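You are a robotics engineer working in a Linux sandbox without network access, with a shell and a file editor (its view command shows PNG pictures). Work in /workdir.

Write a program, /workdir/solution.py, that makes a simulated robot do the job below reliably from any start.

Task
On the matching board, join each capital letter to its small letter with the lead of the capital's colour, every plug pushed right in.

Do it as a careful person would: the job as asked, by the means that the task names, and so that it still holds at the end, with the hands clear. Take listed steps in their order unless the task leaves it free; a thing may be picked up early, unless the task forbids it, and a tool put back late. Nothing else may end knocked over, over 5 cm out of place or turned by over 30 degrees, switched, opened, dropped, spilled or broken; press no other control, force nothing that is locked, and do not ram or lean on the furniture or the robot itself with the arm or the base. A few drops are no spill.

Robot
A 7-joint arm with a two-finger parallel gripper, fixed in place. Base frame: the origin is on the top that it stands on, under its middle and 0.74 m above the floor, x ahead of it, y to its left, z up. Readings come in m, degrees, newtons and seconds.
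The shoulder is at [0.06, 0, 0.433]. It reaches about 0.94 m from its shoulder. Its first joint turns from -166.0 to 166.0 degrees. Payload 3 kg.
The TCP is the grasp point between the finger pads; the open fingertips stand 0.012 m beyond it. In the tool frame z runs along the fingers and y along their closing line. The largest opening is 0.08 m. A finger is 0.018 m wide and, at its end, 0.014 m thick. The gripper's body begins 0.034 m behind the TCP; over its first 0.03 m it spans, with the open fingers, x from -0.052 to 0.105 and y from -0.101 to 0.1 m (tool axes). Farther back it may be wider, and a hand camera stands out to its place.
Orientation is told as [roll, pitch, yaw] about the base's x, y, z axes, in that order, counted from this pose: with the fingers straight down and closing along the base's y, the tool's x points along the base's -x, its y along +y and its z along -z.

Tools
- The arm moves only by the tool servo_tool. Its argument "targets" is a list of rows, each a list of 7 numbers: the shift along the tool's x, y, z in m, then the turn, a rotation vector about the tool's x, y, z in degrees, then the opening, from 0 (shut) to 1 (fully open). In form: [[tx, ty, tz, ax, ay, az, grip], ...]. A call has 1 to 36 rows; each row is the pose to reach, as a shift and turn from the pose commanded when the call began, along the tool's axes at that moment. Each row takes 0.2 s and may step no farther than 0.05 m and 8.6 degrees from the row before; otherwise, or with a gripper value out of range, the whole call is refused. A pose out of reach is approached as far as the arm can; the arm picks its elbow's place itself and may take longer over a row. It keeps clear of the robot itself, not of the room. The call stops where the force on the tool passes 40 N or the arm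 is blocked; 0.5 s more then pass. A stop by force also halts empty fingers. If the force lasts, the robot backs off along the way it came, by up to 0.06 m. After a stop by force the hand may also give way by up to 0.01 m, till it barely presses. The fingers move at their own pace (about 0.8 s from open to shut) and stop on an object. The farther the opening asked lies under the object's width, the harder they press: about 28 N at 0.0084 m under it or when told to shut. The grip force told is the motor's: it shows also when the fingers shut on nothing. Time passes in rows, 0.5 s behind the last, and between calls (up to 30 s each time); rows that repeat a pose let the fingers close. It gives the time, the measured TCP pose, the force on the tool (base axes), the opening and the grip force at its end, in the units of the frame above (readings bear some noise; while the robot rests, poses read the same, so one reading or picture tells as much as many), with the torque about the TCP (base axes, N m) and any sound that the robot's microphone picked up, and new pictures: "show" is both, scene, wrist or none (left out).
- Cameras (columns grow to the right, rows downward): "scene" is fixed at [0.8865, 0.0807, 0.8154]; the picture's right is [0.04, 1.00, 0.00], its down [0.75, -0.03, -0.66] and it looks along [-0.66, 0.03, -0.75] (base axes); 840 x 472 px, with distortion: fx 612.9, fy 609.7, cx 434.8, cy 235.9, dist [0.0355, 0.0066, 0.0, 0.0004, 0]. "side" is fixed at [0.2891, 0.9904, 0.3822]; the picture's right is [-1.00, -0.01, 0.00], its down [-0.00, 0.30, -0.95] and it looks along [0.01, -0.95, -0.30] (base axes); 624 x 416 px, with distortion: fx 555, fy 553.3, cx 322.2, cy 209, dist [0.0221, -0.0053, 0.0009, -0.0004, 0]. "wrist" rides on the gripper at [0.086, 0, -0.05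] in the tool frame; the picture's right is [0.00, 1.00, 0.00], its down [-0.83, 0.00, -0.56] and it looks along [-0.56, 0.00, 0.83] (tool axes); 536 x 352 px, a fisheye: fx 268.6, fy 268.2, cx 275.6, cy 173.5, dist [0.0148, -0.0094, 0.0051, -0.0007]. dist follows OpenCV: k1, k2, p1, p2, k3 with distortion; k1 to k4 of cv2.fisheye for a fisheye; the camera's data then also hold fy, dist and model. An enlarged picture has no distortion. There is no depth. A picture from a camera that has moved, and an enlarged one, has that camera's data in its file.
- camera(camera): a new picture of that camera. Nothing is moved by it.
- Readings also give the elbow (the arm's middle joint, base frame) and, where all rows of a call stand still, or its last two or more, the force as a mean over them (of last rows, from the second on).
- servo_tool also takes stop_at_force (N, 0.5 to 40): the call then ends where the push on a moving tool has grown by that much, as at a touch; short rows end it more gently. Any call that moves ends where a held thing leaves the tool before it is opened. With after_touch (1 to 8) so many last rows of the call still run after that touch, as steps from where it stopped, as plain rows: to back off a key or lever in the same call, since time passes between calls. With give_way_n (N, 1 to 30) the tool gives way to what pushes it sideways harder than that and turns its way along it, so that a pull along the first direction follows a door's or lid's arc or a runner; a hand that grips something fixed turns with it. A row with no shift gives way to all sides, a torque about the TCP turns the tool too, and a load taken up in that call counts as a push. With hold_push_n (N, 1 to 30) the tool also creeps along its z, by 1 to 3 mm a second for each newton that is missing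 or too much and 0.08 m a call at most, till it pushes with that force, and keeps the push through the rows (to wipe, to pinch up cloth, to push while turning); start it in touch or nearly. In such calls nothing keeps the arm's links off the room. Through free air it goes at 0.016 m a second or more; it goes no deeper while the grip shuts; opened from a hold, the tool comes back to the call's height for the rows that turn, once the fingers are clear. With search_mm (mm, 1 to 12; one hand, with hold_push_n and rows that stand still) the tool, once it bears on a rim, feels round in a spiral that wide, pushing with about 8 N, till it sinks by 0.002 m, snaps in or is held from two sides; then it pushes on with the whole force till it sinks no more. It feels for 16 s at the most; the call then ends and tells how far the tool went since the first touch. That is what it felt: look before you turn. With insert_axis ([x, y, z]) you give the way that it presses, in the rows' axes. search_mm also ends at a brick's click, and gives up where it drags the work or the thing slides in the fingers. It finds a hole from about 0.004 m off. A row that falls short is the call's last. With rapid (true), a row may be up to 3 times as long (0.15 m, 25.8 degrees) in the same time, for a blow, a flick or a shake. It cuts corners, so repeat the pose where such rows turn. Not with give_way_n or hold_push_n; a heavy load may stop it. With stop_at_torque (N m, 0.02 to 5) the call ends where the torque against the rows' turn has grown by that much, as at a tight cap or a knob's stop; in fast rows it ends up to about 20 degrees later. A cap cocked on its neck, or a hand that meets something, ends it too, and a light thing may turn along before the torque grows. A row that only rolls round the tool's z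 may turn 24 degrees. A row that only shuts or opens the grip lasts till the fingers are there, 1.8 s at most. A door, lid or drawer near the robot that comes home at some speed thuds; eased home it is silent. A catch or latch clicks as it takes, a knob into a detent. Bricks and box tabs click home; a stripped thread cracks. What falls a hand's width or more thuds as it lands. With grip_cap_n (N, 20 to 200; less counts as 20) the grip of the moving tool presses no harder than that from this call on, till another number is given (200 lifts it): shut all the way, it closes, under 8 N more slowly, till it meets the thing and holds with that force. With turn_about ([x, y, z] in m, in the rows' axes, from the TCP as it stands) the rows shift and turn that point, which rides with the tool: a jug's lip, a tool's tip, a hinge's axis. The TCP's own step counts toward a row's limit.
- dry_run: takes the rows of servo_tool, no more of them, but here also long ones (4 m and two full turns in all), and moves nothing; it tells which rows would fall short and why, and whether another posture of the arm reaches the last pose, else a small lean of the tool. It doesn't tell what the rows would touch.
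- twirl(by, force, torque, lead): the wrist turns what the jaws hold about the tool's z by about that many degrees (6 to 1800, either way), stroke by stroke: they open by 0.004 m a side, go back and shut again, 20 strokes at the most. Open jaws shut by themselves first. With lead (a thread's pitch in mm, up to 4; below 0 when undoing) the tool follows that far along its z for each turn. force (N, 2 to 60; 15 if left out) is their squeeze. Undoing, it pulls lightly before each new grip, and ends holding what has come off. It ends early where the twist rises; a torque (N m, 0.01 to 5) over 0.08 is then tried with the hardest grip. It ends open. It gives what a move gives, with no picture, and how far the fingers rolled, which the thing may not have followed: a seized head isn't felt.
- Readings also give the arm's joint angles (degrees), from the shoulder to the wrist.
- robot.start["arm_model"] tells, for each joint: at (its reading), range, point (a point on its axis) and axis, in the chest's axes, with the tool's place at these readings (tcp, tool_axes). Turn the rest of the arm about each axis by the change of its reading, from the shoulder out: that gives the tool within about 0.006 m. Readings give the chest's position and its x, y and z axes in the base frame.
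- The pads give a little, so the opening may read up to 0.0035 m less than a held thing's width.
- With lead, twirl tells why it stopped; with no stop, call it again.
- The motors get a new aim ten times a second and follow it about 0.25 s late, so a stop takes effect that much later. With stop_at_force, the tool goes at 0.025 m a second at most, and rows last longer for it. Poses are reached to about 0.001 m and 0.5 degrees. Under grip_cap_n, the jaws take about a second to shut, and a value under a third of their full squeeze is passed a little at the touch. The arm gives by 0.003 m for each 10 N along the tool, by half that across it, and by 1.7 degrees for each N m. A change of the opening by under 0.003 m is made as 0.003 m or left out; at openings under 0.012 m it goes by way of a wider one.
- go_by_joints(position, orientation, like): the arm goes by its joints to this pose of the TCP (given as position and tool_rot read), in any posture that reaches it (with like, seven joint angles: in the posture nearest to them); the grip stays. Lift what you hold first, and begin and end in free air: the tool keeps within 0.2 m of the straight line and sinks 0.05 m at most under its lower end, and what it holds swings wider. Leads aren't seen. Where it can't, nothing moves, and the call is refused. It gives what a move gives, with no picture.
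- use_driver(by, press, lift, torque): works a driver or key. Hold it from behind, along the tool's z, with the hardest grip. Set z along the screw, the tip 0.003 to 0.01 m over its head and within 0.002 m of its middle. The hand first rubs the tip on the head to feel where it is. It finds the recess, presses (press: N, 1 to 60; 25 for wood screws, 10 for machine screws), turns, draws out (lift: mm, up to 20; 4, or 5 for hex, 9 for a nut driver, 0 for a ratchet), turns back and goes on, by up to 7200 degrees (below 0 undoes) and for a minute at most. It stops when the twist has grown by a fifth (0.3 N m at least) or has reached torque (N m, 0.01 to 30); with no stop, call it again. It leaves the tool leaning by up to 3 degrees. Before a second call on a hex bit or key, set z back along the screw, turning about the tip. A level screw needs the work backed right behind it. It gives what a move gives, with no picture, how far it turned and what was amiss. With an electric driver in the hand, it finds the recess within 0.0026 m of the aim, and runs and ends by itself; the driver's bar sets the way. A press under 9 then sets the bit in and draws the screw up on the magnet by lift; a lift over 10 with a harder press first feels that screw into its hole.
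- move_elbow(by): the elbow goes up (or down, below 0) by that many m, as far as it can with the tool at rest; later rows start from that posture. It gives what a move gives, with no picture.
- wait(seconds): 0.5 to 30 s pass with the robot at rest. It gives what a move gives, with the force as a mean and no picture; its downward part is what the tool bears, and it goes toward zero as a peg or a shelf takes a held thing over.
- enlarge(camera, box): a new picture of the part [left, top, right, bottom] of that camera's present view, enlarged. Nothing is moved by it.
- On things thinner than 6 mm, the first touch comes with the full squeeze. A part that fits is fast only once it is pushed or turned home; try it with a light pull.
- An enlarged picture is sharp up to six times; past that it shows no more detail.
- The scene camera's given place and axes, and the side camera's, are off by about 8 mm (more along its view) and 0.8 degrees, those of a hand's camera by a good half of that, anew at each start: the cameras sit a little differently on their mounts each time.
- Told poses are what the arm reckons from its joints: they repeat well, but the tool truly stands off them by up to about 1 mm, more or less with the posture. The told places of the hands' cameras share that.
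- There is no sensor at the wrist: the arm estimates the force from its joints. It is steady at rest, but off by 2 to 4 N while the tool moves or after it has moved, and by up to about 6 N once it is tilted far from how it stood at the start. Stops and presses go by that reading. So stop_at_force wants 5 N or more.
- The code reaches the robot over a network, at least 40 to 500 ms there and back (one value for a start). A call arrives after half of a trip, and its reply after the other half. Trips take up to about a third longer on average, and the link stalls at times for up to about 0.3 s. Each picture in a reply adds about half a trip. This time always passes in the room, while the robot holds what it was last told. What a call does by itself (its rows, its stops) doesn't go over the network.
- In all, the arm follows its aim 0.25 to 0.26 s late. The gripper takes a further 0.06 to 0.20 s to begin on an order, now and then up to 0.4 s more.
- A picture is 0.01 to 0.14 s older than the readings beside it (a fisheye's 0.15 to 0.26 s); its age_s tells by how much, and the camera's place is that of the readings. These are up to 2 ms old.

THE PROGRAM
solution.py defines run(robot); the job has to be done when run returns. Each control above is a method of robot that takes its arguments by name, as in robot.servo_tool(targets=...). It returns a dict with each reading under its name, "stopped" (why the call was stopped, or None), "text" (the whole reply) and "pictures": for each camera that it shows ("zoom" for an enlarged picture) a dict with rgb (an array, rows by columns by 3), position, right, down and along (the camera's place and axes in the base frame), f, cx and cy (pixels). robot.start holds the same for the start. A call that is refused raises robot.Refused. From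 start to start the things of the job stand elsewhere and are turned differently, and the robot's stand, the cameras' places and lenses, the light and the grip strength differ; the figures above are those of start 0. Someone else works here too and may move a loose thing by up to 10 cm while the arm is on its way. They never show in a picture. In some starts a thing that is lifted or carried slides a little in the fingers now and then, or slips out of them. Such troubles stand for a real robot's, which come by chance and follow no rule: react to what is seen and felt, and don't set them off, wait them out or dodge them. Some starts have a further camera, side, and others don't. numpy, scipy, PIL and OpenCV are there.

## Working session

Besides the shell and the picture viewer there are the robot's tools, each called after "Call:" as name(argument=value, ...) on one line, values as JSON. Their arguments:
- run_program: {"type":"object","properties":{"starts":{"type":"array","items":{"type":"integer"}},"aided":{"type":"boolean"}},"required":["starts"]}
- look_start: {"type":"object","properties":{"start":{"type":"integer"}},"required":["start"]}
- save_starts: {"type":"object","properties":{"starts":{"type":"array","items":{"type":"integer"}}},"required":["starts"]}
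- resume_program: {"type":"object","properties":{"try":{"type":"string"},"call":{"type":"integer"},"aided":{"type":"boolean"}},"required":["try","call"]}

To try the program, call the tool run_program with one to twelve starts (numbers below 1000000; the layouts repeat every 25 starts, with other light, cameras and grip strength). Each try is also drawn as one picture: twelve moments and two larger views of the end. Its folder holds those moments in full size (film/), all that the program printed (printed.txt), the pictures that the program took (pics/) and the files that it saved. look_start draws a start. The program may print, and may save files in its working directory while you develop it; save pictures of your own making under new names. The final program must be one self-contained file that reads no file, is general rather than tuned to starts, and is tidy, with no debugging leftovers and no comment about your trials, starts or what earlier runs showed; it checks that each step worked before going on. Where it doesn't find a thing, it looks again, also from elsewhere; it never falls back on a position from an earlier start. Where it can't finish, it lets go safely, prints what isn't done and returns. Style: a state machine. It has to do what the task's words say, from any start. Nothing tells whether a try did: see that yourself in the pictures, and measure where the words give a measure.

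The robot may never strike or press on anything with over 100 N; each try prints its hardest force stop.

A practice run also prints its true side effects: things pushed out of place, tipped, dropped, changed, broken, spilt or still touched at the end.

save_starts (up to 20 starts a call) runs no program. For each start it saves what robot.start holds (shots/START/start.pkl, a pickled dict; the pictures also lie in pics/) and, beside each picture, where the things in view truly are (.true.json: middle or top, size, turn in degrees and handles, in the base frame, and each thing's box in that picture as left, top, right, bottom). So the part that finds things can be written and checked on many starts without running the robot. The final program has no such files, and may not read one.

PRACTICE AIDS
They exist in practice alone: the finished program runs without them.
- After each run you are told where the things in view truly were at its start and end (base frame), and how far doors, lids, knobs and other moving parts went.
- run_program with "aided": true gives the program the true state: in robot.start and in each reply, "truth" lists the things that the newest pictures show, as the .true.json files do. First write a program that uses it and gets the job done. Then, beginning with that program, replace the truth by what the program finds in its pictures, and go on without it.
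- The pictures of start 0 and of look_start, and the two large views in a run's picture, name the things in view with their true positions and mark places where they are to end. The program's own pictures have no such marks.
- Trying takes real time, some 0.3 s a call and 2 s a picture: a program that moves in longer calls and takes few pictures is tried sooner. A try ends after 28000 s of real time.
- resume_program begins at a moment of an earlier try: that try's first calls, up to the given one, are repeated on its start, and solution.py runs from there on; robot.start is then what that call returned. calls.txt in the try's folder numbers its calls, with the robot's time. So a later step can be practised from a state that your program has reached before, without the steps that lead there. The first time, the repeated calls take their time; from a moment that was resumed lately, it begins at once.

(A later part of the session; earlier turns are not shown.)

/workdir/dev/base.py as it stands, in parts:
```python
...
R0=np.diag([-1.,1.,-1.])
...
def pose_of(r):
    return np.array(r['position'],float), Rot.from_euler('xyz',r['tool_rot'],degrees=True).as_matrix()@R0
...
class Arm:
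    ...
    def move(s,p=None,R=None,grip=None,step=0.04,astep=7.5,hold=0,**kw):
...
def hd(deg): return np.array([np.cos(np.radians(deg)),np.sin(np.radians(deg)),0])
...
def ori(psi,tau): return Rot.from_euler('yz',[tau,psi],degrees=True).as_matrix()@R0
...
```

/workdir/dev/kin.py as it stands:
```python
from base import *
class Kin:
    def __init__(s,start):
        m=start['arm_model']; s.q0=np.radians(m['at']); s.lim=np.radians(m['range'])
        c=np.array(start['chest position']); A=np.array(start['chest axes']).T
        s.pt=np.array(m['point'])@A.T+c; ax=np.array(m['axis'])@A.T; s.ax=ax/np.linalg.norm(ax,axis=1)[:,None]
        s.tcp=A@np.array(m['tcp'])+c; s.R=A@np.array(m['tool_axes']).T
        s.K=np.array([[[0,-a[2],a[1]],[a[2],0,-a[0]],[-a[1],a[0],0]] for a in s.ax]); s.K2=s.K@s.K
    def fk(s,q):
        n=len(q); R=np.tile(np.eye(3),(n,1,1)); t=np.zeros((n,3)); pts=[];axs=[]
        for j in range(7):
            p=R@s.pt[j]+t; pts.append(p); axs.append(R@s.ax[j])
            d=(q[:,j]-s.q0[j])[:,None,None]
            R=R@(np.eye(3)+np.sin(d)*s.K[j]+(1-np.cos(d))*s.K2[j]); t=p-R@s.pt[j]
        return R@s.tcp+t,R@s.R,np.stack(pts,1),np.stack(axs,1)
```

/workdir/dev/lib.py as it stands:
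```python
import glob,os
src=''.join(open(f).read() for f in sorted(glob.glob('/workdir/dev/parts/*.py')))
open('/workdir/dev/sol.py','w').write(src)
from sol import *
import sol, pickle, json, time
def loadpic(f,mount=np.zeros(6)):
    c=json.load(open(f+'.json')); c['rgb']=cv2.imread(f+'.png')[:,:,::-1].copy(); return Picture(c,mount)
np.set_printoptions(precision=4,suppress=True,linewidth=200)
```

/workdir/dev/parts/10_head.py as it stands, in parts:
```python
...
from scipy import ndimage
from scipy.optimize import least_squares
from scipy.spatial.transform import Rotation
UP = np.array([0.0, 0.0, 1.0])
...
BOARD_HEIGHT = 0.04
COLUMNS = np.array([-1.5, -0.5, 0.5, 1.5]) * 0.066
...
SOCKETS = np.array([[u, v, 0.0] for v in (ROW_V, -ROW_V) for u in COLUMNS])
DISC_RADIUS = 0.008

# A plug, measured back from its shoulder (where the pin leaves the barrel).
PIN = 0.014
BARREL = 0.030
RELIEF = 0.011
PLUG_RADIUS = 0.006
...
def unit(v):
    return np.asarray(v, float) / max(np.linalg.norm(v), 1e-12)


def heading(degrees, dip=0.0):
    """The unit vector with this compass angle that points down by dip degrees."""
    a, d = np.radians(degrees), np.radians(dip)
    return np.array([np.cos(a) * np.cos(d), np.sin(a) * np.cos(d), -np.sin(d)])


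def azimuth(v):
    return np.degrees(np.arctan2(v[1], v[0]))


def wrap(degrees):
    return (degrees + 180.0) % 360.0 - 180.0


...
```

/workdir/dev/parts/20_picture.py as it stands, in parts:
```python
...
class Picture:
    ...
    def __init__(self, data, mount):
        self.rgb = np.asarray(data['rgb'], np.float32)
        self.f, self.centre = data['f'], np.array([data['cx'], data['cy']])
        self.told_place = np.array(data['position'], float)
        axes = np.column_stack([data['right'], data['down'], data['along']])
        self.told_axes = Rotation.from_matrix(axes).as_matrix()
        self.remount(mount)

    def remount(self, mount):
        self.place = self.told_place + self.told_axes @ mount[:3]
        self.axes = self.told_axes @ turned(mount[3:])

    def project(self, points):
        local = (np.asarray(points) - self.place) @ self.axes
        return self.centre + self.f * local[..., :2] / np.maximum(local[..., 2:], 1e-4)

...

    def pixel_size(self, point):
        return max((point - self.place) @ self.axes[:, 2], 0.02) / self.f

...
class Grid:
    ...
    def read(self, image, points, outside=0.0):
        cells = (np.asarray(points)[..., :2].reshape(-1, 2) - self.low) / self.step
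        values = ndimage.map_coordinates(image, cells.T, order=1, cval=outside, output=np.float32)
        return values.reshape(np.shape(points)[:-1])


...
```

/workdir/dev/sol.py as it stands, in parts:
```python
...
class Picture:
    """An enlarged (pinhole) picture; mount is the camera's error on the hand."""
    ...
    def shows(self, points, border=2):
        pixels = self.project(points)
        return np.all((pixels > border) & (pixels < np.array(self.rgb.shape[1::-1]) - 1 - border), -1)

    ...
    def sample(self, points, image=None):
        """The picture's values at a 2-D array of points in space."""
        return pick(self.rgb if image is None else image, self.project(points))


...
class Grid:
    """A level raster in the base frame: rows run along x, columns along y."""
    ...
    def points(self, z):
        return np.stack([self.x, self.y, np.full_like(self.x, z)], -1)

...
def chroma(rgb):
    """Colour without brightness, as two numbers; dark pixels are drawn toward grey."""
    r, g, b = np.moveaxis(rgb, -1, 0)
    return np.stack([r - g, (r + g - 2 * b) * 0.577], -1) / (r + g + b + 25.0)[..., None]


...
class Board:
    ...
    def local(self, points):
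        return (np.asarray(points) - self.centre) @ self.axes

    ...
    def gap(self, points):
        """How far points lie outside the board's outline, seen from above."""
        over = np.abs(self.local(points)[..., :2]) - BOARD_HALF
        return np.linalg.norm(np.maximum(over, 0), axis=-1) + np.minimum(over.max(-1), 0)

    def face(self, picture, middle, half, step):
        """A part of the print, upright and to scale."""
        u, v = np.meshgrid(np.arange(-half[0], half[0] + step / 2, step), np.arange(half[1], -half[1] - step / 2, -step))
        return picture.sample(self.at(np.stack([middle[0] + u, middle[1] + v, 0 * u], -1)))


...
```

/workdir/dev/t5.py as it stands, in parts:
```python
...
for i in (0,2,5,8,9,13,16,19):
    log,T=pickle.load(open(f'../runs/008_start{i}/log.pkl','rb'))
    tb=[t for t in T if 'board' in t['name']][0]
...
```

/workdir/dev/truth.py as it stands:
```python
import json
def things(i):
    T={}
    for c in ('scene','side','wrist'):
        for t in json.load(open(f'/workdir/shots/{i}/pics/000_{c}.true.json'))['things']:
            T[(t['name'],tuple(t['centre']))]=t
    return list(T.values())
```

```bash
cd /workdir/dev; sed -i 's/^BARREL = 0.030/BARREL = 0.028/; s/^RELIEF = 0.011/RELIEF = 0.010/' parts/10_head.py; cat > t7.py <<'E'
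from lib import *
cal=pickle.load(open('cal.pkl','rb'))
names=['pink','yellow','green','blue']; cols=[(255,0,255),(0,200,255),(0,160,0),(255,0,0)]
ims=[]
for i in (0,2,5,8,9,13,16,19):
    log,T=pickle.load(open(f'../runs/008_start{i}/log.pkl','rb'))
    m,c,ax=cal[i]; b=Board(c,ax)
    im=np.full((450,450,3),255,np.uint8); px=lambda c:(int(225+c[0]*330),int(225-c[1]*330))
    cv2.line(im,(225,0),(225,450),(200,200,200)); cv2.line(im,(0,225),(450,225),(200,200,200))
    for e in log:
        if e[0] not in('tile','cal','sidez','overz'): continue
        P=Picture(e[1],m)
        g=Grid((0.17,-0.38),(0.48,0.5),0.02).points(0).reshape(-1,3); g=g[P.shows(g)&(b.gap(g)>0.03)]
        if len(g):
          for q in chroma(P.sample(g[None])[0]): cv2.circle(im,px(q),1,(60,100,140),-1)
        for t in {(t['name'],tuple(t['centre'])):t for t in T}.values():
            if 'plug' not in t['name'] or e[0] not in('tile','cal'): continue
            k=names.index(t['name'].split()[0]); d=heading(t['yaw']-90); n=np.cross(UP,d)
            pts=np.array([np.array(t['centre'])+s*d+w*n for s in(-.01,-.002,.006) for w in(-.003,0,.003)])
            if P.shows(pts).all():
                for q in chroma(P.sample(pts[None])[0]): cv2.circle(im,px(q),1,cols[k],-1)
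        if e[0]=='cal':
            for k in range(4):
                q=chroma(np.median(b.face(P,SOCKETS[k][:2]+[0.018,0],[0.004,0.006],0.001).reshape(-1,3),0)); cv2.drawMarker(im,px(q),(0,0,0),0,7)
    ims.append(im)
cv2.imwrite('../v/m.png',np.vstack([np.hstack(ims[:4]),np.hstack(ims[4:])]))
E
python3 t7.py
```

```text
(no output)
```

View /workdir/v/m.png

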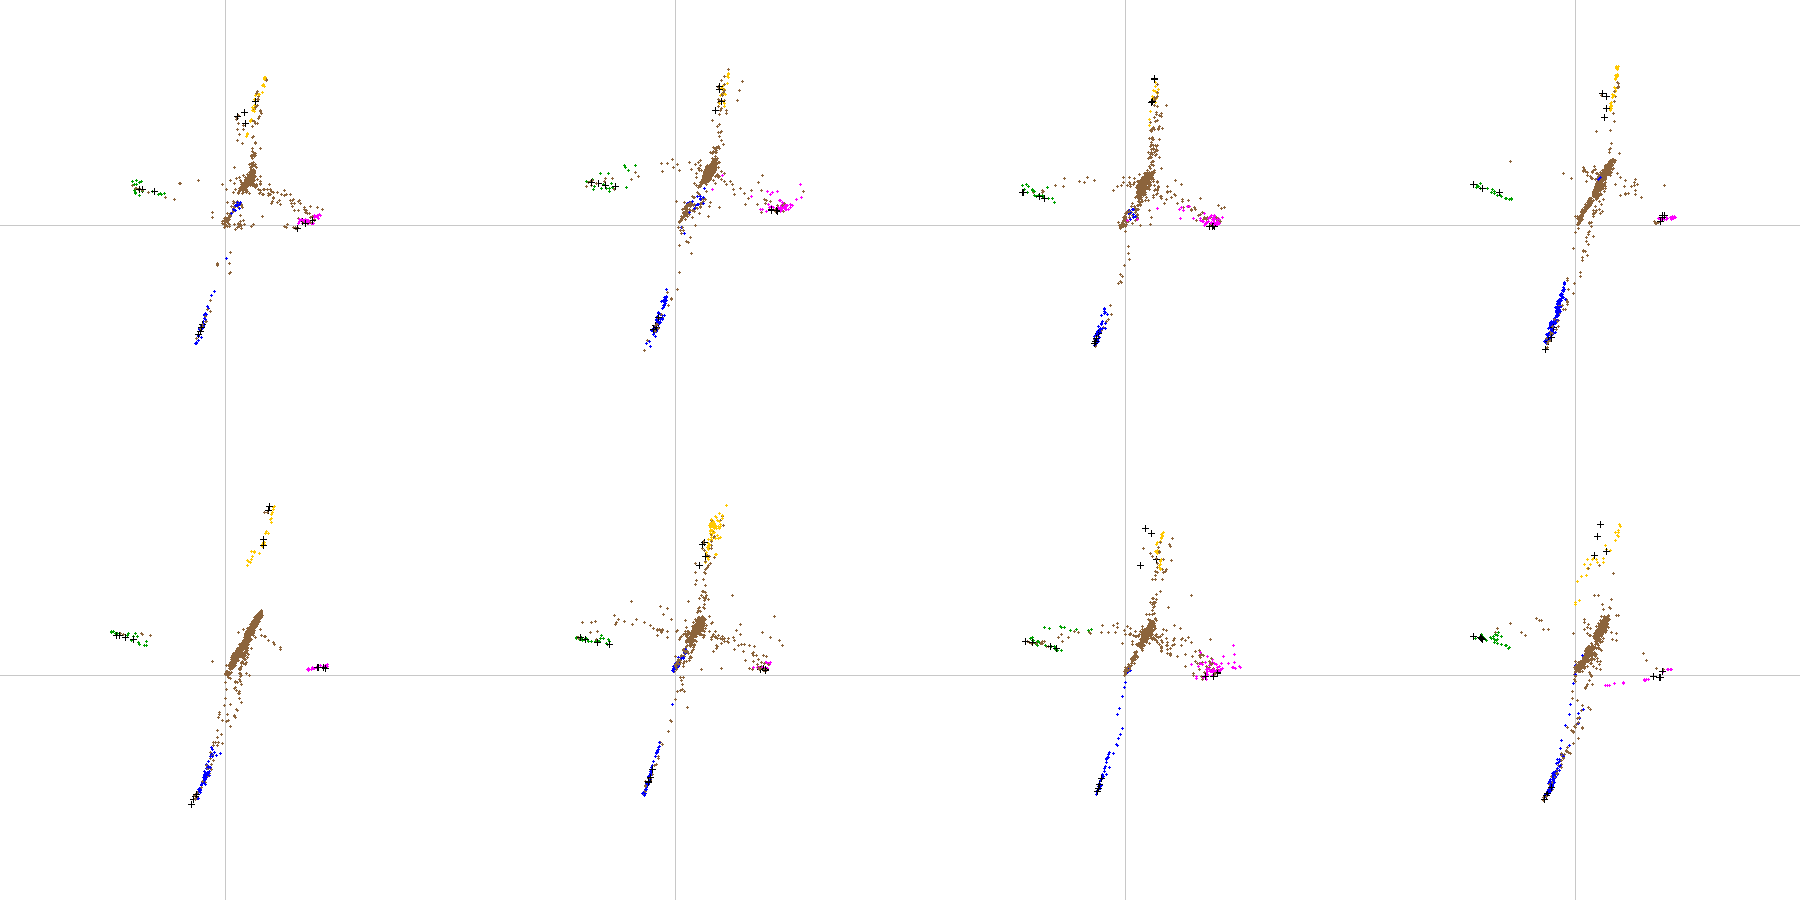

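```bash
cd /workdir/dev; cat > parts/40_print.py <<'E'

# ----------------------------------------------------------------------------- letters and colours

def glyph(ink):
    """A letter's largest blot, cut to its outline and scaled to a square, and its height in cells."""
    count, labels, stats, _ = cv2.connectedComponentsWithStats(ink.astype(np.uint8))
    if count < 2:
        return np.zeros((24, 24), np.float32)
    biggest = 1 + stats[1:, cv2.CC_STAT_AREA].argmax()
    left, top, width, height = stats[biggest, :4]
    blot = (labels[top:top + height, left:left + width] == biggest).astype(np.float32)
    square = cv2.GaussianBlur(cv2.resize(blot, (24, 24), interpolation=cv2.INTER_AREA), (0, 0), 1.2)
    return unit(square - square.mean())


def model_glyph(letter):
    canvas = np.zeros((160, 160), np.uint8)
    cv2.putText(canvas, letter, (30, 120), cv2.FONT_HERSHEY_SIMPLEX, 4, 1, 15)
    return glyph(canvas)


def read_row(pictures, board, sockets, letters):
    """The socket, among those of one row, that each of the letters is printed beside."""
    likeness = np.zeros((len(letters), len(sockets)))
    for picture in pictures:
        for k, index in enumerate(sockets):
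            middle = SOCKETS[index][:2] + [0.0, np.sign(SOCKETS[index][1]) * 0.028]
            patch = board.face(picture, middle, [0.019, 0.0185], 0.0005)
            border = np.concatenate([patch[:, :3], patch[:, -3:]], 1).reshape(-1, 3)
            contrast = np.linalg.norm(patch - np.median(border, axis=0), axis=-1)
            seen = glyph(contrast > 0.5 * np.percentile(contrast, 95))
            likeness[:, k] += [(seen * model_glyph(letter)).sum() for letter in letters]
    return [sockets[k] for k in linear_sum_assignment(-likeness)[1]]


class Palette:
    """The capitals' colours, by which the leads are told from each other and from the table."""

    def __init__(self, pictures, board, capitals):
        patches = [[board.face(picture, SOCKETS[index][:2] + [side, 0.0], [0.004, 0.006], 0.001)
                    for picture in pictures for side in (-0.018, 0.018)] for index in capitals]
        self.colours = np.median(chroma(np.array(patches)).reshape(len(capitals), -1, 2), axis=1)
        self.wood = np.median([wood_colour(picture) for picture in pictures], axis=0)

    def share(self, rgb, lead):
        """From 0 to 1: how much each pixel has this lead's colour rather than any other."""
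        own = self.colours[lead]
        others = np.vstack([np.delete(self.colours, lead, 0), self.wood, [0.0, 0.0], [0.0, 0.0]])
        toward = (own - others) / ((own - others) ** 2).sum(1, keepdims=True)
        progress = (chroma(rgb) @ toward.T - (others * toward).sum(1)).min(-1)
        return np.clip(2.0 * progress - 0.4, 0.0, 1.0).astype(np.float32)

    def mask(self, picture, lead):
        if lead not in picture.masks:
            picture.masks[lead] = self.share(cv2.GaussianBlur(picture.rgb, (0, 0), 0.7), lead)
        return picture.masks[lead]


def wood_colour(picture):
    colour = chroma(picture.rgb[::4, ::4]).reshape(-1, 2)
    warm = (colour[:, 1] > 0.09) & (colour[:, 1] < 0.27) & (colour[:, 0] > 0.0)
    return np.median(colour[warm], axis=0) if warm.sum() > 100 else np.array([0.07, 0.14])
E
python3 - <<'E'
s=open('parts/10_head.py').read()
s=s.replace("import least_squares","import least_squares, linear_sum_assignment")
open('parts/10_head.py','w').write(s)
s=open('parts/20_picture.py').read()
s=s.replace("        self.remount(mount)\n","        self.masks = {}\n        self.remount(mount)\n",1)
open('parts/20_picture.py','w').write(s)
E
cat > t8.py <<'E'
from lib import *
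cal=pickle.load(open('cal.pkl','rb'))
ims=[];faces=[]
C=np.array([(255,0,255),(255,200,0),(0,200,0),(0,80,255)],np.float32)
for i in (0,2,5,8,9,13,16,19):
    log,T=pickle.load(open(f'../runs/008_start{i}/log.pkl','rb'))
    m,c,ax=cal[i]; b=Board(c,ax)
    P=[Picture(e[1],m) for e in log if e[0]=='cal']
    print(i,[(read_row([p],b,[0,1,2,3],'ABCD'),read_row([p],b,[4,5,6,7],'abcd')) for p in P])
    pal=Palette(P,b,[0,1,2,3])
    if i in(0,2,9,19):
      for e in [e for e in log if e[0]=='overz']+[e for e in log if e[0]=='sidez'][:1]+[e for e in log if e[0]=='tile'][1:2]+[e for e in log if e[0]=='cal'][1:2]:
        p=Picture(e[1],m); o=sum(pal.mask(p,k)[...,None]*C[k] for k in range(4))+p.rgb.mean(-1,keepdims=True)*0.25
        ims.append(cv2.resize(np.clip(o,0,255).astype(np.uint8)[...,::-1],(450,450),interpolation=cv2.INTER_AREA))
cv2.imwrite('../v/m.png',np.vstack([np.hstack(ims[k:k+4]) for k in range(0,16,4)]))
E
python3 t8.py
```

```text
0 [([0, 1, 2, 3], [5, 7, 4, 6]), ([0, 1, 2, 3], [5, 7, 4, 6]), ([0, 1, 2, 3], [5, 7, 4, 6]), ([0, 1, 2, 3], [5, 7, 4, 6])]
2 [([0, 1, 2, 3], [5, 7, 4, 6]), ([0, 1, 2, 3], [5, 7, 4, 6]), ([0, 1, 2, 3], [5, 7, 4, 6]), ([0, 1, 2, 3], [5, 7, 4, 6])]
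5 [([0, 1, 2, 3], [5, 7, 4, 6]), ([0, 1, 2, 3], [5, 7, 4, 6]), ([0, 1, 2, 3], [5, 7, 4, 6]), ([0, 1, 2, 3], [5, 7, 4, 6])]
8 [([0, 1, 2, 3], [5, 7, 4, 6]), ([0, 1, 2, 3], [5, 7, 4, 6]), ([0, 1, 2, 3], [5, 7, 4, 6]), ([0, 1, 2, 3], [5, 7, 4, 6])]
9 [([0, 1, 2, 3], [5, 7, 4, 6]), ([0, 1, 2, 3], [5, 7, 4, 6]), ([0, 1, 2, 3], [5, 7, 4, 6]), ([0, 1, 2, 3], [5, 7, 4, 6])]
13 [([0, 1, 2, 3], [5, 7, 4, 6]), ([0, 1, 2, 3], [5, 7, 4, 6]), ([0, 1, 2, 3], [5, 7, 4, 6]), ([0, 1, 2, 3], [5, 7, 4, 6])]
16 [([0, 1, 2, 3], [5, 7, 4, 6]), ([0, 1, 2, 3], [5, 7, 4, 6]), ([0, 1, 2, 3], [5, 7, 4, 6]), ([0, 1, 2, 3], [5, 7, 4, 6])]
19 [([0, 1, 2, 3], [5, 7, 4, 6]), ([0, 1, 2, 3], [5, 7, 4, 6]), ([0, 1, 2, 3], [5, 7, 4, 6]), ([0, 1, 2, 3], [5, 7, 4, 6])]
```

View /workdir/v/m.png

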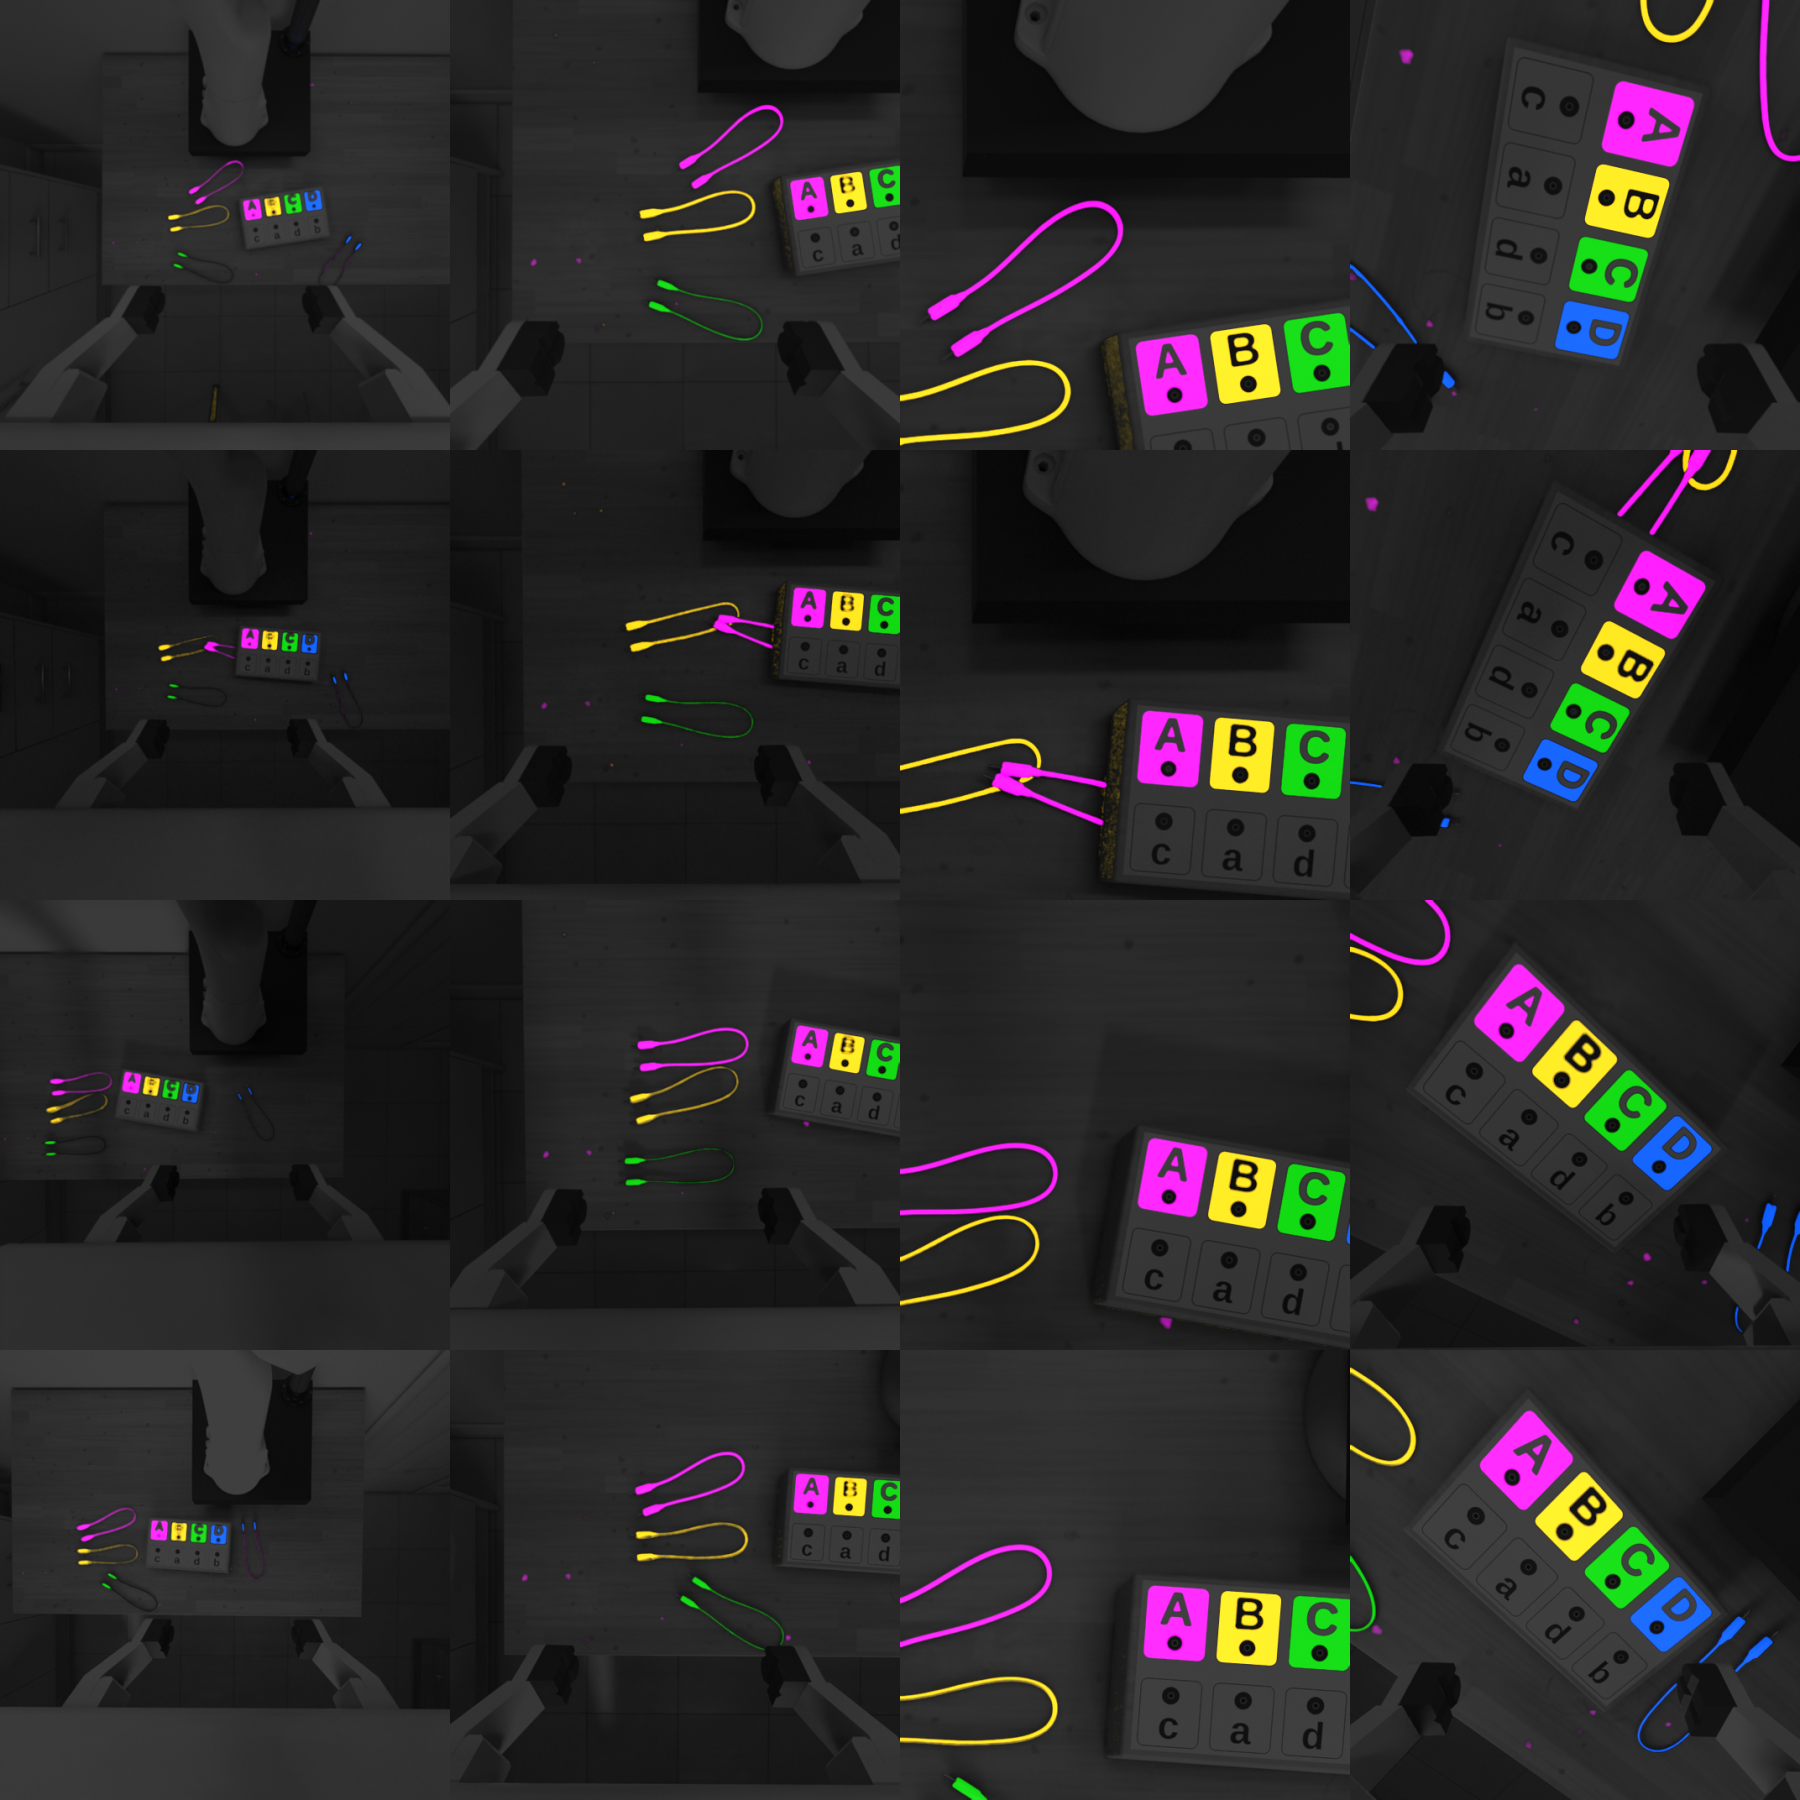

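```bash
cd /workdir/dev; cat > parts/50_plugs.py <<'E'

# ----------------------------------------------------------------------------- plugs

@dataclass
class Plug:
    lead: int
    middle: np.ndarray      # of the barrel
    axis: np.ndarray        # toward the pin

    def at(self, back):
        """The point on the axis that lies this far behind the shoulder."""
        return self.middle + np.multiply.outer(BARREL / 2 - np.asarray(back), self.axis)

    @property
    def tip(self):
        return self.at(-PIN)

    @property
    def dip(self):
        return np.degrees(np.arcsin(-self.axis[2]))

    def nudged(self, change):
        return Plug(self.lead, self.middle + change[:3], unit(self.axis + np.cross(change[3:6], self.axis)))

    def seen_from(self, pose):
        return Plug(self.lead, pose.local(self.middle), self.axis @ pose.axes)

    def carried_by(self, pose):
        return Plug(self.lead, pose.at(self.middle), pose.axes @ self.axis)


def stencil():
    """Rows of (back, across, weight): where a plug shows its colour, and where it doesn't."""
    along = np.linspace(0.002, BARREL - 0.002, 7)
    groups = [(along, (-0.0038, 0.0, 0.0038), 0.75), (along, (-0.0085, 0.0085), -0.45),
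              ((-0.0035, -0.007), (-0.003, 0.0, 0.003), -0.4),
              (BARREL + np.array([0.003, 0.007, 0.012]), (-0.001, 0.001), 0.25),
              (BARREL + np.array([0.005, 0.009]), (-0.006, 0.006), -0.2)]
    return np.array([(back, across, weight / len(backs) / len(acrosses))
                     for backs, acrosses, weight in groups for back in backs for across in acrosses])


STENCIL = stencil()


def likeness(picture, mask, middles, axes):
    """From 0 to 1: how much the mask looks like a plug at each of these poses."""
    across = np.cross(axes, middles - picture.place)
    across /= np.linalg.norm(across, axis=1, keepdims=True)
    points = (middles[:, None] + axes[:, None] * (BARREL / 2 - STENCIL[:, :1]) + across[:, None] * STENCIL[:, 1:2])
    values = np.concatenate([picture.sample(points[k:k + 20000], mask) for k in range(0, len(points), 20000)])
    return values @ STENCIL[:, 2] * picture.shows(middles)


def spot_plugs(picture, mask, lead, board, tile):
    """The plugs that one picture shows, taken to lie flat on the table or the board, best first."""
    size = picture.place[2] / picture.f
    core = cv2.blur(mask, (max(int(0.007 / size), 1),) * 2)
    stride = max(int(0.0015 / size), 1)
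    pixels = np.argwhere(core[::stride, ::stride] > 0.45)[:, ::-1] * stride
    raised = picture.on_level(pixels, BOARD_HEIGHT + PLUG_RADIUS)
    seeds = np.where(board.gap(raised)[:, None] < 0, raised, picture.on_level(pixels, PLUG_RADIUS))
    off_tile = np.abs(board.local(picture.on_level(pixels, BOARD_HEIGHT))[:, :2] - tile) > TILE_HALF
    seeds = seeds[off_tile.any(1) & (np.abs(board.gap(seeds)) > 0.002)]
    if not len(seeds):
        return []
    turns = np.array([heading(angle) for angle in range(0, 360, 12)])
    middles, axes = np.repeat(seeds, len(turns), 0), np.tile(turns, (len(seeds), 1))
    scores = likeness(picture, mask, middles, axes)
    found = []
    while len(found) < 4 and scores.max() > 0.4:
        best = scores.argmax()
        found.append(Plug(lead, middles[best], axes[best]))
        scores[segment_gap(middles, *found[-1].at([-0.005, BARREL + RELIEF])) < 0.0075] = 0.0
    return found


def outline(plug, picture, swell=0.0):
    """Points on the plug's outline as the picture has it, and the way out of the plug at each."""
    across = unit(np.cross(plug.axis, plug.middle - picture.place))
    near = np.cross(plug.axis, across)
    reach = (picture.place - plug.middle) @ near
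    backs = np.concatenate([np.linspace(0.0015, BARREL - 0.0015, 14), BARREL + np.array([0.003, 0.005, 0.007])])
    radii = np.where(backs < BARREL, PLUG_RADIUS, 0.004 - 0.125 * (backs - BARREL)) + swell
    points, normals = [], []
    for side in (-1, 1):
        lean = radii[:, None] / reach
        points.append(plug.at(backs) + radii[:, None] * (side * across * np.sqrt(1 - lean ** 2) + near * lean))
        normals.append(np.tile(side * across, (len(backs), 1)))
    shares = np.array([-0.8, -0.65, -0.5, 0.5, 0.65, 0.8])[:, None]
    behind = np.sign((plug.at(0.0) - picture.place) @ plug.axis)
    points.append(plug.at(-swell) + 0.0054 * (shares * across + behind * np.sqrt(1 - shares ** 2) * near))
    normals.append(np.tile(plug.axis, (len(shares), 1)))
    return np.concatenate(points), np.concatenate(normals)


def edges_near(picture, mask, points, normals, reach):
    """Where the mask ends, nearest to each point along its normal: pixels, their normals, and which were found."""
    steps = np.linspace(-reach, reach, 41)
    probes = points[:, None] + normals[:, None] * steps[:, None]
    profile = picture.sample(probes, mask) - 0.5
    falls = (profile[:, :-1] > 0) & (profile[:, 1:] <= 0)
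    k = np.where(falls, np.abs(steps[:-1]), np.inf).argmin(1)
    rows = np.arange(len(points))
    part = profile[rows, k] / np.maximum(profile[rows, k] - profile[rows, k + 1], 1e-6)
    pixels = picture.project(points + normals * (steps[k] + part * (steps[1] - steps[0]))[:, None])
    out = picture.project(points + 0.001 * normals) - picture.project(points)
    return pixels, out / np.linalg.norm(out, axis=1, keepdims=True), falls.any(1) & picture.shows(points)


def fit_plug(plug, views, reaches=(0.004, 0.002, 0.001), doubt=lambda plug: []):
    """The pose whose outline fits the (picture, mask) views best, and the share of the outline that is met.

    doubt(plug) gives further errors, in standard deviations, for what the views leave open.
    """
    start, x = plug, np.zeros(7)
    for reach in reaches:
        edges = [edges_near(picture, mask, *outline(start.nudged(x), picture, x[6]), reach) for picture, mask in views]

        def misses(x):
            moved = start.nudged(x)
            return np.concatenate([((picture.project(outline(moved, picture, x[6])[0]) - pixels) * out).sum(1)
                                   * np.where(found, picture.pixel_size(start.middle), 0.0)
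                                   for (picture, _), (pixels, out, found) in zip(views, edges)])

        def errors(x):
            scaled = misses(x) / (0.15 * reach)
            return np.concatenate([scaled / (1 + (scaled / 2) ** 2) ** 0.35, x[:3] / 0.02, x[3:6] / 0.5,
                                   [x[6] / 0.0002], doubt(start.nudged(x))])

        x = least_squares(errors, x, x_scale=[0.001] * 3 + [0.05] * 3 + [0.001], max_nfev=12, ftol=1e-3).x
    found = np.concatenate([found for _, _, found in edges])
    return start.nudged(x), np.mean(found & (np.abs(misses(x)) < 0.0005))


def locate_plugs(views, lead, board, tile):
    """The lead's plugs that all these (picture, mask) views show, in space, plainest first."""
    found = []
    for picture, mask in views:
        for flat in spot_plugs(picture, mask, lead, board, tile):
            sight = unit(flat.middle - picture.place)
            if any(np.linalg.norm(np.cross(plug.middle - picture.place, sight)) < 0.006 for _, plug in found):
                continue
            side = unit(np.cross(flat.axis, sight))
            tries = [(flat.middle + sight * (z - flat.middle[2]) / sight[2], heading(azimuth(flat.axis), dip))
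                     for z in np.arange(0.004, 0.09, 0.003) for dip in range(-30, 61, 10)]
            middles, axes = np.array(tries).transpose(1, 0, 2)
            axes = axes - np.outer(axes @ side, side)
            axes /= np.linalg.norm(axes, axis=1, keepdims=True)
            scores = np.mean([likeness(p, m, middles, axes) for p, m in views], axis=0)
            best = (scores - 0.05 * np.abs(axes[:, 2]) - 1.5 * middles[:, 2]).argmax()
            plug, met = fit_plug(Plug(lead, middles[best], axes[best]), views)
            score = min(likeness(p, m, plug.middle[None], plug.axis[None])[0] for p, m in views)
            if met > 0.4 and score > 0.4 and plug.middle[2] > 0.0:
                found.append((score + met, plug))
    return [plug for _, plug in sorted(found, key=lambda entry: -entry[0])]
E
python3 - <<'E'
s=open('parts/10_head.py').read()
s=s.replace("DISC_RADIUS = 0.008\n","DISC_RADIUS = 0.008\nTILE_V = 0.041\nTILE_HALF = np.array([0.031, 0.037])\n")
s+='''
def segment_gap(points, start, end):
    """How far points lie from a straight piece."""
    way = end - start
    part = np.clip((points - start) @ way / max(way @ way, 1e-12), 0.0, 1.0)
    return np.linalg.norm(points - start - part[..., None] * way, axis=-1)

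'''
open('parts/10_head.py','w').write(s)
s=open('parts/20_picture.py').read()
s=s.replace('''    def pixel_size(''','''    def on_level(self, pixels, z):
        """Where the rays through these pixels come down to the height z."""
        rays = np.column_stack([(pixels - self.centre) / self.f, np.ones(len(pixels))]) @ self.axes.T
        return self.place + rays * ((z - self.place[2]) / np.minimum(rays[:, 2], -1e-3))[:, None]

    def pixel_size(''')
open('parts/20_picture.py','w').write(s)
E
cat > t9.py <<'E'
from lib import *
from truth import things
cal=pickle.load(open('cal.pkl','rb')); names=['pink','yellow','green','blue']
def match(i,k,p):
    T=[t for t in things(i) if t['name']==names[k]+' plug']
    t=min(T,key=lambda t:np.linalg.norm(p.at(0.012)-t['centre']))
    return '(%s az%+.0f dip%+.0f/%d)'%(np.round((p.at(0.012)-t['centre'])*1000).astype(int),wrap(azimuth(p.axis)-t['yaw']+90),p.dip,90-t['tilt'])
for i in (0,2,5,8,9,13,16,19):
    log,T=pickle.load(open(f'../runs/008_start{i}/log.pkl','rb'))
    m,c,ax=cal[i]; b=Board(c,ax)
    P=[Picture(e[1],m) for e in log if e[0]=='cal']; pal=Palette(P,b,[0,1,2,3])
    O=Picture(log[1][1],m); S=[Picture(e[1],m) for e in log if e[0]=='sidez']; TT=[Picture(e[1],m) for e in log if e[0]=='tile']
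    for k in range(4):
        tile=np.array([COLUMNS[k],TILE_V]); t0=time.time()
        f=spot_plugs(O,pal.mask(O,k),k,b,tile); t1=time.time()
        vs=[S[k==3],O]
        g=locate_plugs([(p,pal.mask(p,k)) for p in vs],k,b,tile)
        print(i,k,'%.1f %.1f'%(t1-t0,time.time()-t1),*[match(i,k,p).split('dip')[0] for p in f],' || ',*[match(i,k,p) for p in g])
E
python3 t9.py
```

```text
0 0 0.1 0.6 ([ 0 -4 -1] az+0  ([ 0 -3  0] az-3   ||  ([ 1 -1  9] az+0 dip-6/0) ([ 3 -1 11] az+4 dip-11/-3)
0 1 0.0 0.6 ([-3 -3 -1] az-1  ([-3  0  0] az-3   ||  ([-2  2 19] az+1 dip-2/0) ([ 1  4 33] az+3 dip-3/-3) ([ 1  5 38] az+3 dip-2/-3)
0 2 0.0 0.2 ([-2 -4  0] az+3  ([ 0 -1 -1] az+5   ||  ([-3  0  7] az+10 dip+24/0) ([-1  0  5] az-1 dip-15/-3)
0 3 0.0 0.3 ([-2  1 -1] az-10  ([-7  2  0] az+0   || 
2 0 0.0 0.4 ([ 2 -2 -4] az+26  ([ 3 -2  0] az-14   ||  ([2 0 2] az+24 dip-10/-3) ([ 2  0 -1] az-18 dip+14/3)
2 1 0.0 0.5 ([ 2 -3  0] az-2  ([ 4 -4  0] az+6   ||  ([2 0 1] az-1 dip+9/0) ([2 0 6] az-1 dip+37/0)
2 2 0.0 0.3 ([ 3 -2  0] az+4  ([ 1 -6 -1] az+7   || 
2 3 0.0 0.2 ([-6 -1 -1] az-4   ||  ([3 0 1] az+1 dip-19/-3)
5 0 0.0 0.5 ([-5 -1  0] az-6  ([-5  0  0] az-6   ||  ([-3  0 -4] az+0 dip-4/0) ([-3  1 -4] az+3 dip-10/0)
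5 1 0.0 0.5 ([-4  0  0] az-4  ([-2 -2  0] az+8   ||  ([-3  0 -4] az+8 dip-32/0) ([-2  2 -1] az+5 dip-14/0)
5 2 0.0 0.2 ([-3  1  0] az-1  ([-2  0 -1] az+2   ||  ([-1  0 -3] az+6 dip+23/-3) ([ 0  0 -4] az+9 dip+32/0)
5 3 0.0 0.3 ([-6  5 -1] az-3  ([-5  5  0] az-5   ||  ([-1  1 -4] az-0 dip-0/0) ([ 0  1 -5] az-0 dip-5/-2)
8 0 0.0 0.5 ([ 2 -3 -1] az+5  ([0 0 0] az+2   ||  ([-1 -1 -4] az+1 dip-1/-3) ([ 0 -1 -3] az-2 dip+7/0)
8 1 0.0 0.5 ([-1 -1  0] az+3  ([-1 -4 -1] az+5  ([ 2 29 -1] az+161   ||  ([-1 -1 -6] az+1 dip-7/-3)
8 2 0.0 0.2 ([ 2 -3  0] az+5  ([-1 -1  0] az+5   ||  ([ 0  0 -3] az+4 dip+10/0) ([ 0 -1 -4] az+0 dip+1/0)
8 3 0.0 0.2  || 
9 0 0.0 0.8 ([ 5 -2  0] az-0  ([ 6  0 -1] az+3  ([ 2 34  0] az+168  ([ 3 36 -1] az+171   || 
9 1 0.0 0.4 ([ 4 -3 -1] az+5  ([ 5 -1  0] az+2   || 
9 2 0.0 0.4 ([ 4 -1 -1] az+6  ([ 2 16  0] az-176   || 
9 3 0.0 0.2  || 
13 0 0.0 0.5 ([-2 -2 -1] az+1  ([-3 -2  0] az-2   ||  ([0 0 3] az-6 dip+13/-3) ([ 2 -1 11] az-20 dip+50/0)
13 1 0.0 0.4 ([ 0 -2  0] az+4  ([-1  0  0] az-7   ||  ([-1  0 -2] az-2 dip+3/0) ([ 0  0 -1] az+1 dip-0/0)
13 2 0.0 0.4 ([ 1 -3 -1] az+8  ([-2 -3  0] az-7   ||  ([-2 -2  2] az+1 dip+28/0) ([-1 -2  3] az-1 dip+33/-3)
13 3 0.0 0.2 ([ 1 -1 -1] az-7  ([-1 -2  0] az+3   ||  ([ 0 -2 -3] az+2 dip-0/-2) ([-1 -2 -3] az+1 dip+3/0)
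16 0 0.0 0.4 ([ 3 -2  0] az-6  ([ 3 -1  0] az-3   ||  ([4 0 5] az-5 dip+22/0) ([ 4 -1  5] az-6 dip+22/0)
16 1 0.0 0.5 ([ 3 -1  0] az-4  ([ 1 -1  0] az-4   ||  ([ 2  0 -6] az-0 dip+21/0) ([-1 10  3] az+179 dip+1/0)
16 2 0.0 0.2 ([ 2 -3  0] az-1  ([ 1 -3 -1] az+2   ||  ([ 2  0 -4] az+5 dip+28/-3) ([ 3 -2 -6] az+7 dip+35/0)
16 3 0.0 0.2 ([ 0 -6 -1] az+7  ([ 0 -6  0] az+4   ||  ([ 2  0 -3] az+2 dip-4/-3) ([ 3 -1 -2] az+1 dip-6/0)
19 0 0.0 0.7 ([-5 -1 -1] az+0  ([-5 -3  0] az-2  ([-19  33   0] az-170   ||  ([ 2  2 13] az-4 dip+16/0) ([ 4  3 14] az-7 dip+17/-3)
19 1 0.0 0.5 ([-6 -3 -1] az+6  ([-5 -2  0] az+3   || 
19 2 0.0 0.4 ([-5  0  0] az+2  ([-6 -4 -1] az+4   || 
19 3 0.0 0.2  || 
```

```bash
cd /workdir/dev; cat > t10.py <<'E'
from kin import *
st=pickle.load(open('../shots/0/start.pkl','rb')); K=Kin(st)
print(np.degrees(K.lim).round().tolist()); 
tcp,R,pts,axs=K.fk(K.q0[None]); print(((pts[0]-tcp[0])@R[0]).round(3)); print((axs[0]@R[0]).round(2))
E
python3 t10.py; cat > e6.py <<'E'
def run(robot):
    a=Arm(robot); a.move(np.array([0.46,0,0.25]),R0,hold=1); p0,Rs=pose_of(a.r)
    def row(p,R): return [*map(float,Rs.T@(p-p0)),*map(float,Rot.from_matrix(Rs.T@R).as_rotvec(degrees=True)),0.4]
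    az=35
    for r in (0.25,0.32,0.4,0.48,0.56):
        out=[]
        for rel in (-210,-180,-160,-140,-120,-90,90,120,140,160,180,200,220,240):
            g=np.array([0.06,0,0])+r*hd(az); rows=[]
            for k in range(1,7):
                f=k/6; rows.append(row(np.array([0.06,0,0.25])+(0.4+(max(r,0.45)-0.4)*f)*hd(az*f),ori(f*(az+rel),50*f)))
            rows+= [row(g+[0,0,0.1],ori(az+rel,50)),row(g+[0,0,0.015],ori(az+rel,50))]
            d=robot.dry_run(targets=rows); t=d.get('would fall short')
            out.append('%d:%s'%(rel,'ok' if not t else t.split('(')[0].replace('row ','').replace(' ','')))
            if t and r==0.48 and rel in(180,-180): print(d['text'])
        print(r,*out)
E
cat base.py e6.py > ../solution.py
```

```text
[[-164.0, 164.0], [-99.0, 99.0], [-164.0, 164.0], [6.0, 174.0], [-164.0, 164.0], [-33.0, 179.0], [-209.0, 119.0]]
[[ 0.429 -0.272 -0.109]
 [ 0.429 -0.272 -0.109]
 [ 0.421 -0.267 -0.425]
 [ 0.352 -0.223 -0.422]
 [ 0.074 -0.047 -0.207]
 [ 0.074 -0.047 -0.207]
 [-0.    -0.    -0.1  ]]
[[ 0.   -0.   -1.  ]
 [ 0.53  0.85 -0.  ]
 [-0.02  0.02 -1.  ]
 [ 0.53  0.85 -0.  ]
 [-0.59  0.38  0.71]
 [ 0.53  0.84 -0.  ]
 [ 0.    0.    1.  ]]
```

Call:
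run_program(starts=[0])

```text
start 0: the program ran to its end; ended at 7 s after 71 calls; force stops 0; side effects: none; picture: runs/010_start0/film.png
truly, at the start (base frame, m): pink lead middle [0.193, -0.039, 0.004]; pink plug middle [0.275, -0.122, 0.006], turned 33.0 degrees; pink plug middle [0.24, -0.144, 0.007], turned 30.0 degrees; yellow lead middle [0.33, -0.099, 0.004]; yellow plug middle [0.372, -0.208, 0.006], turned 9.0 degrees; yellow plug middle [0.331, -0.214, 0.007], turned 7.0 degrees; green lead middle [0.514, -0.084, 0.004]; green plug middle [0.496, -0.199, 0.006], turned -21.0 degrees; green plug middle [0.457, -0.184, 0.007], turned -23.0 degrees; blue lead middle [0.51, 0.348, 0.004]; blue plug middle [0.404, 0.396, 0.006], turned -126.0 degrees; blue plug middle [0.428, 0.429, 0.007], turned -128.0 degrees; matching board middle [0.332, 0.162, 0.02], turned 98.0 degrees
truly, at the end (base frame, m): pink lead middle [0.193, -0.039, 0.004]; pink plug middle [0.275, -0.122, 0.006], turned 33.0 degrees; pink plug middle [0.24, -0.144, 0.007], turned 30.0 degrees; yellow lead middle [0.33, -0.099, 0.004]; yellow plug middle [0.372, -0.208, 0.006], turned 9.0 degrees; yellow plug middle [0.331, -0.214, 0.007], turned 7.0 degrees; green lead middle [0.514, -0.084, 0.004]; green plug middle [0.496, -0.199, 0.006], turned -21.0 degrees; green plug middle [0.457, -0.184, 0.007], turned -23.0 degrees; blue lead middle [0.51, 0.348, 0.004]; blue plug middle [0.404, 0.396, 0.006], turned -126.0 degrees; blue plug middle [0.428, 0.429, 0.007], turned -128.0 degrees; matching board middle [0.332, 0.162, 0.02], turned 98.0 degrees
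0.25 -210:7,8 -180:7,8 -160:7,8 -140:ok -120:ok -90:ok 90:8 120:8 140:8 160:7,8 180:7,8 200:7,8 220:ok 240:ok
0.32 -210:7,8 -180:7,8 -160:ok -140:ok -120:ok -90:ok 90:ok 120:ok 140:ok 160:7,8 180:7,8 200:ok 220:ok 240:ok
0.4 -210:7,8 -180:7,8 -160:ok -140:ok -120:ok -90:ok 90:ok 120:ok 140:ok 160:7,8 180:7,8 200:ok 220:ok 240:ok
would fall short: row 7, 8 (row 7: joint 5 at its end (1 is at the shoulder); short by 0.047 m and 0.0 degrees; no clear posture reaches the last pose from here; it does with the tool turned by [8.0, 6.0, 11.0] degrees about the base axes)
would fall short: row 7, 8 (row 7: joint 5 at its end (1 is at the shoulder); short by 0.047 m and 0.0 degrees; no clear posture reaches the last pose from here; it does with the tool turned by [8.0, 6.0, 11.0] degrees about the base axes)
0.48 -210:8 -180:7,8 -160:ok -140:ok -120:ok -90:ok 90:ok 120:ok 140:ok 160:8 180:7,8 200:ok 220:ok 240:ok
0.56 -210:ok -180:8 -160:ok -140:ok -120:ok -90:ok 90:ok 120:ok 140:ok 160:ok 180:8 200:ok 220:ok 240:ok
```

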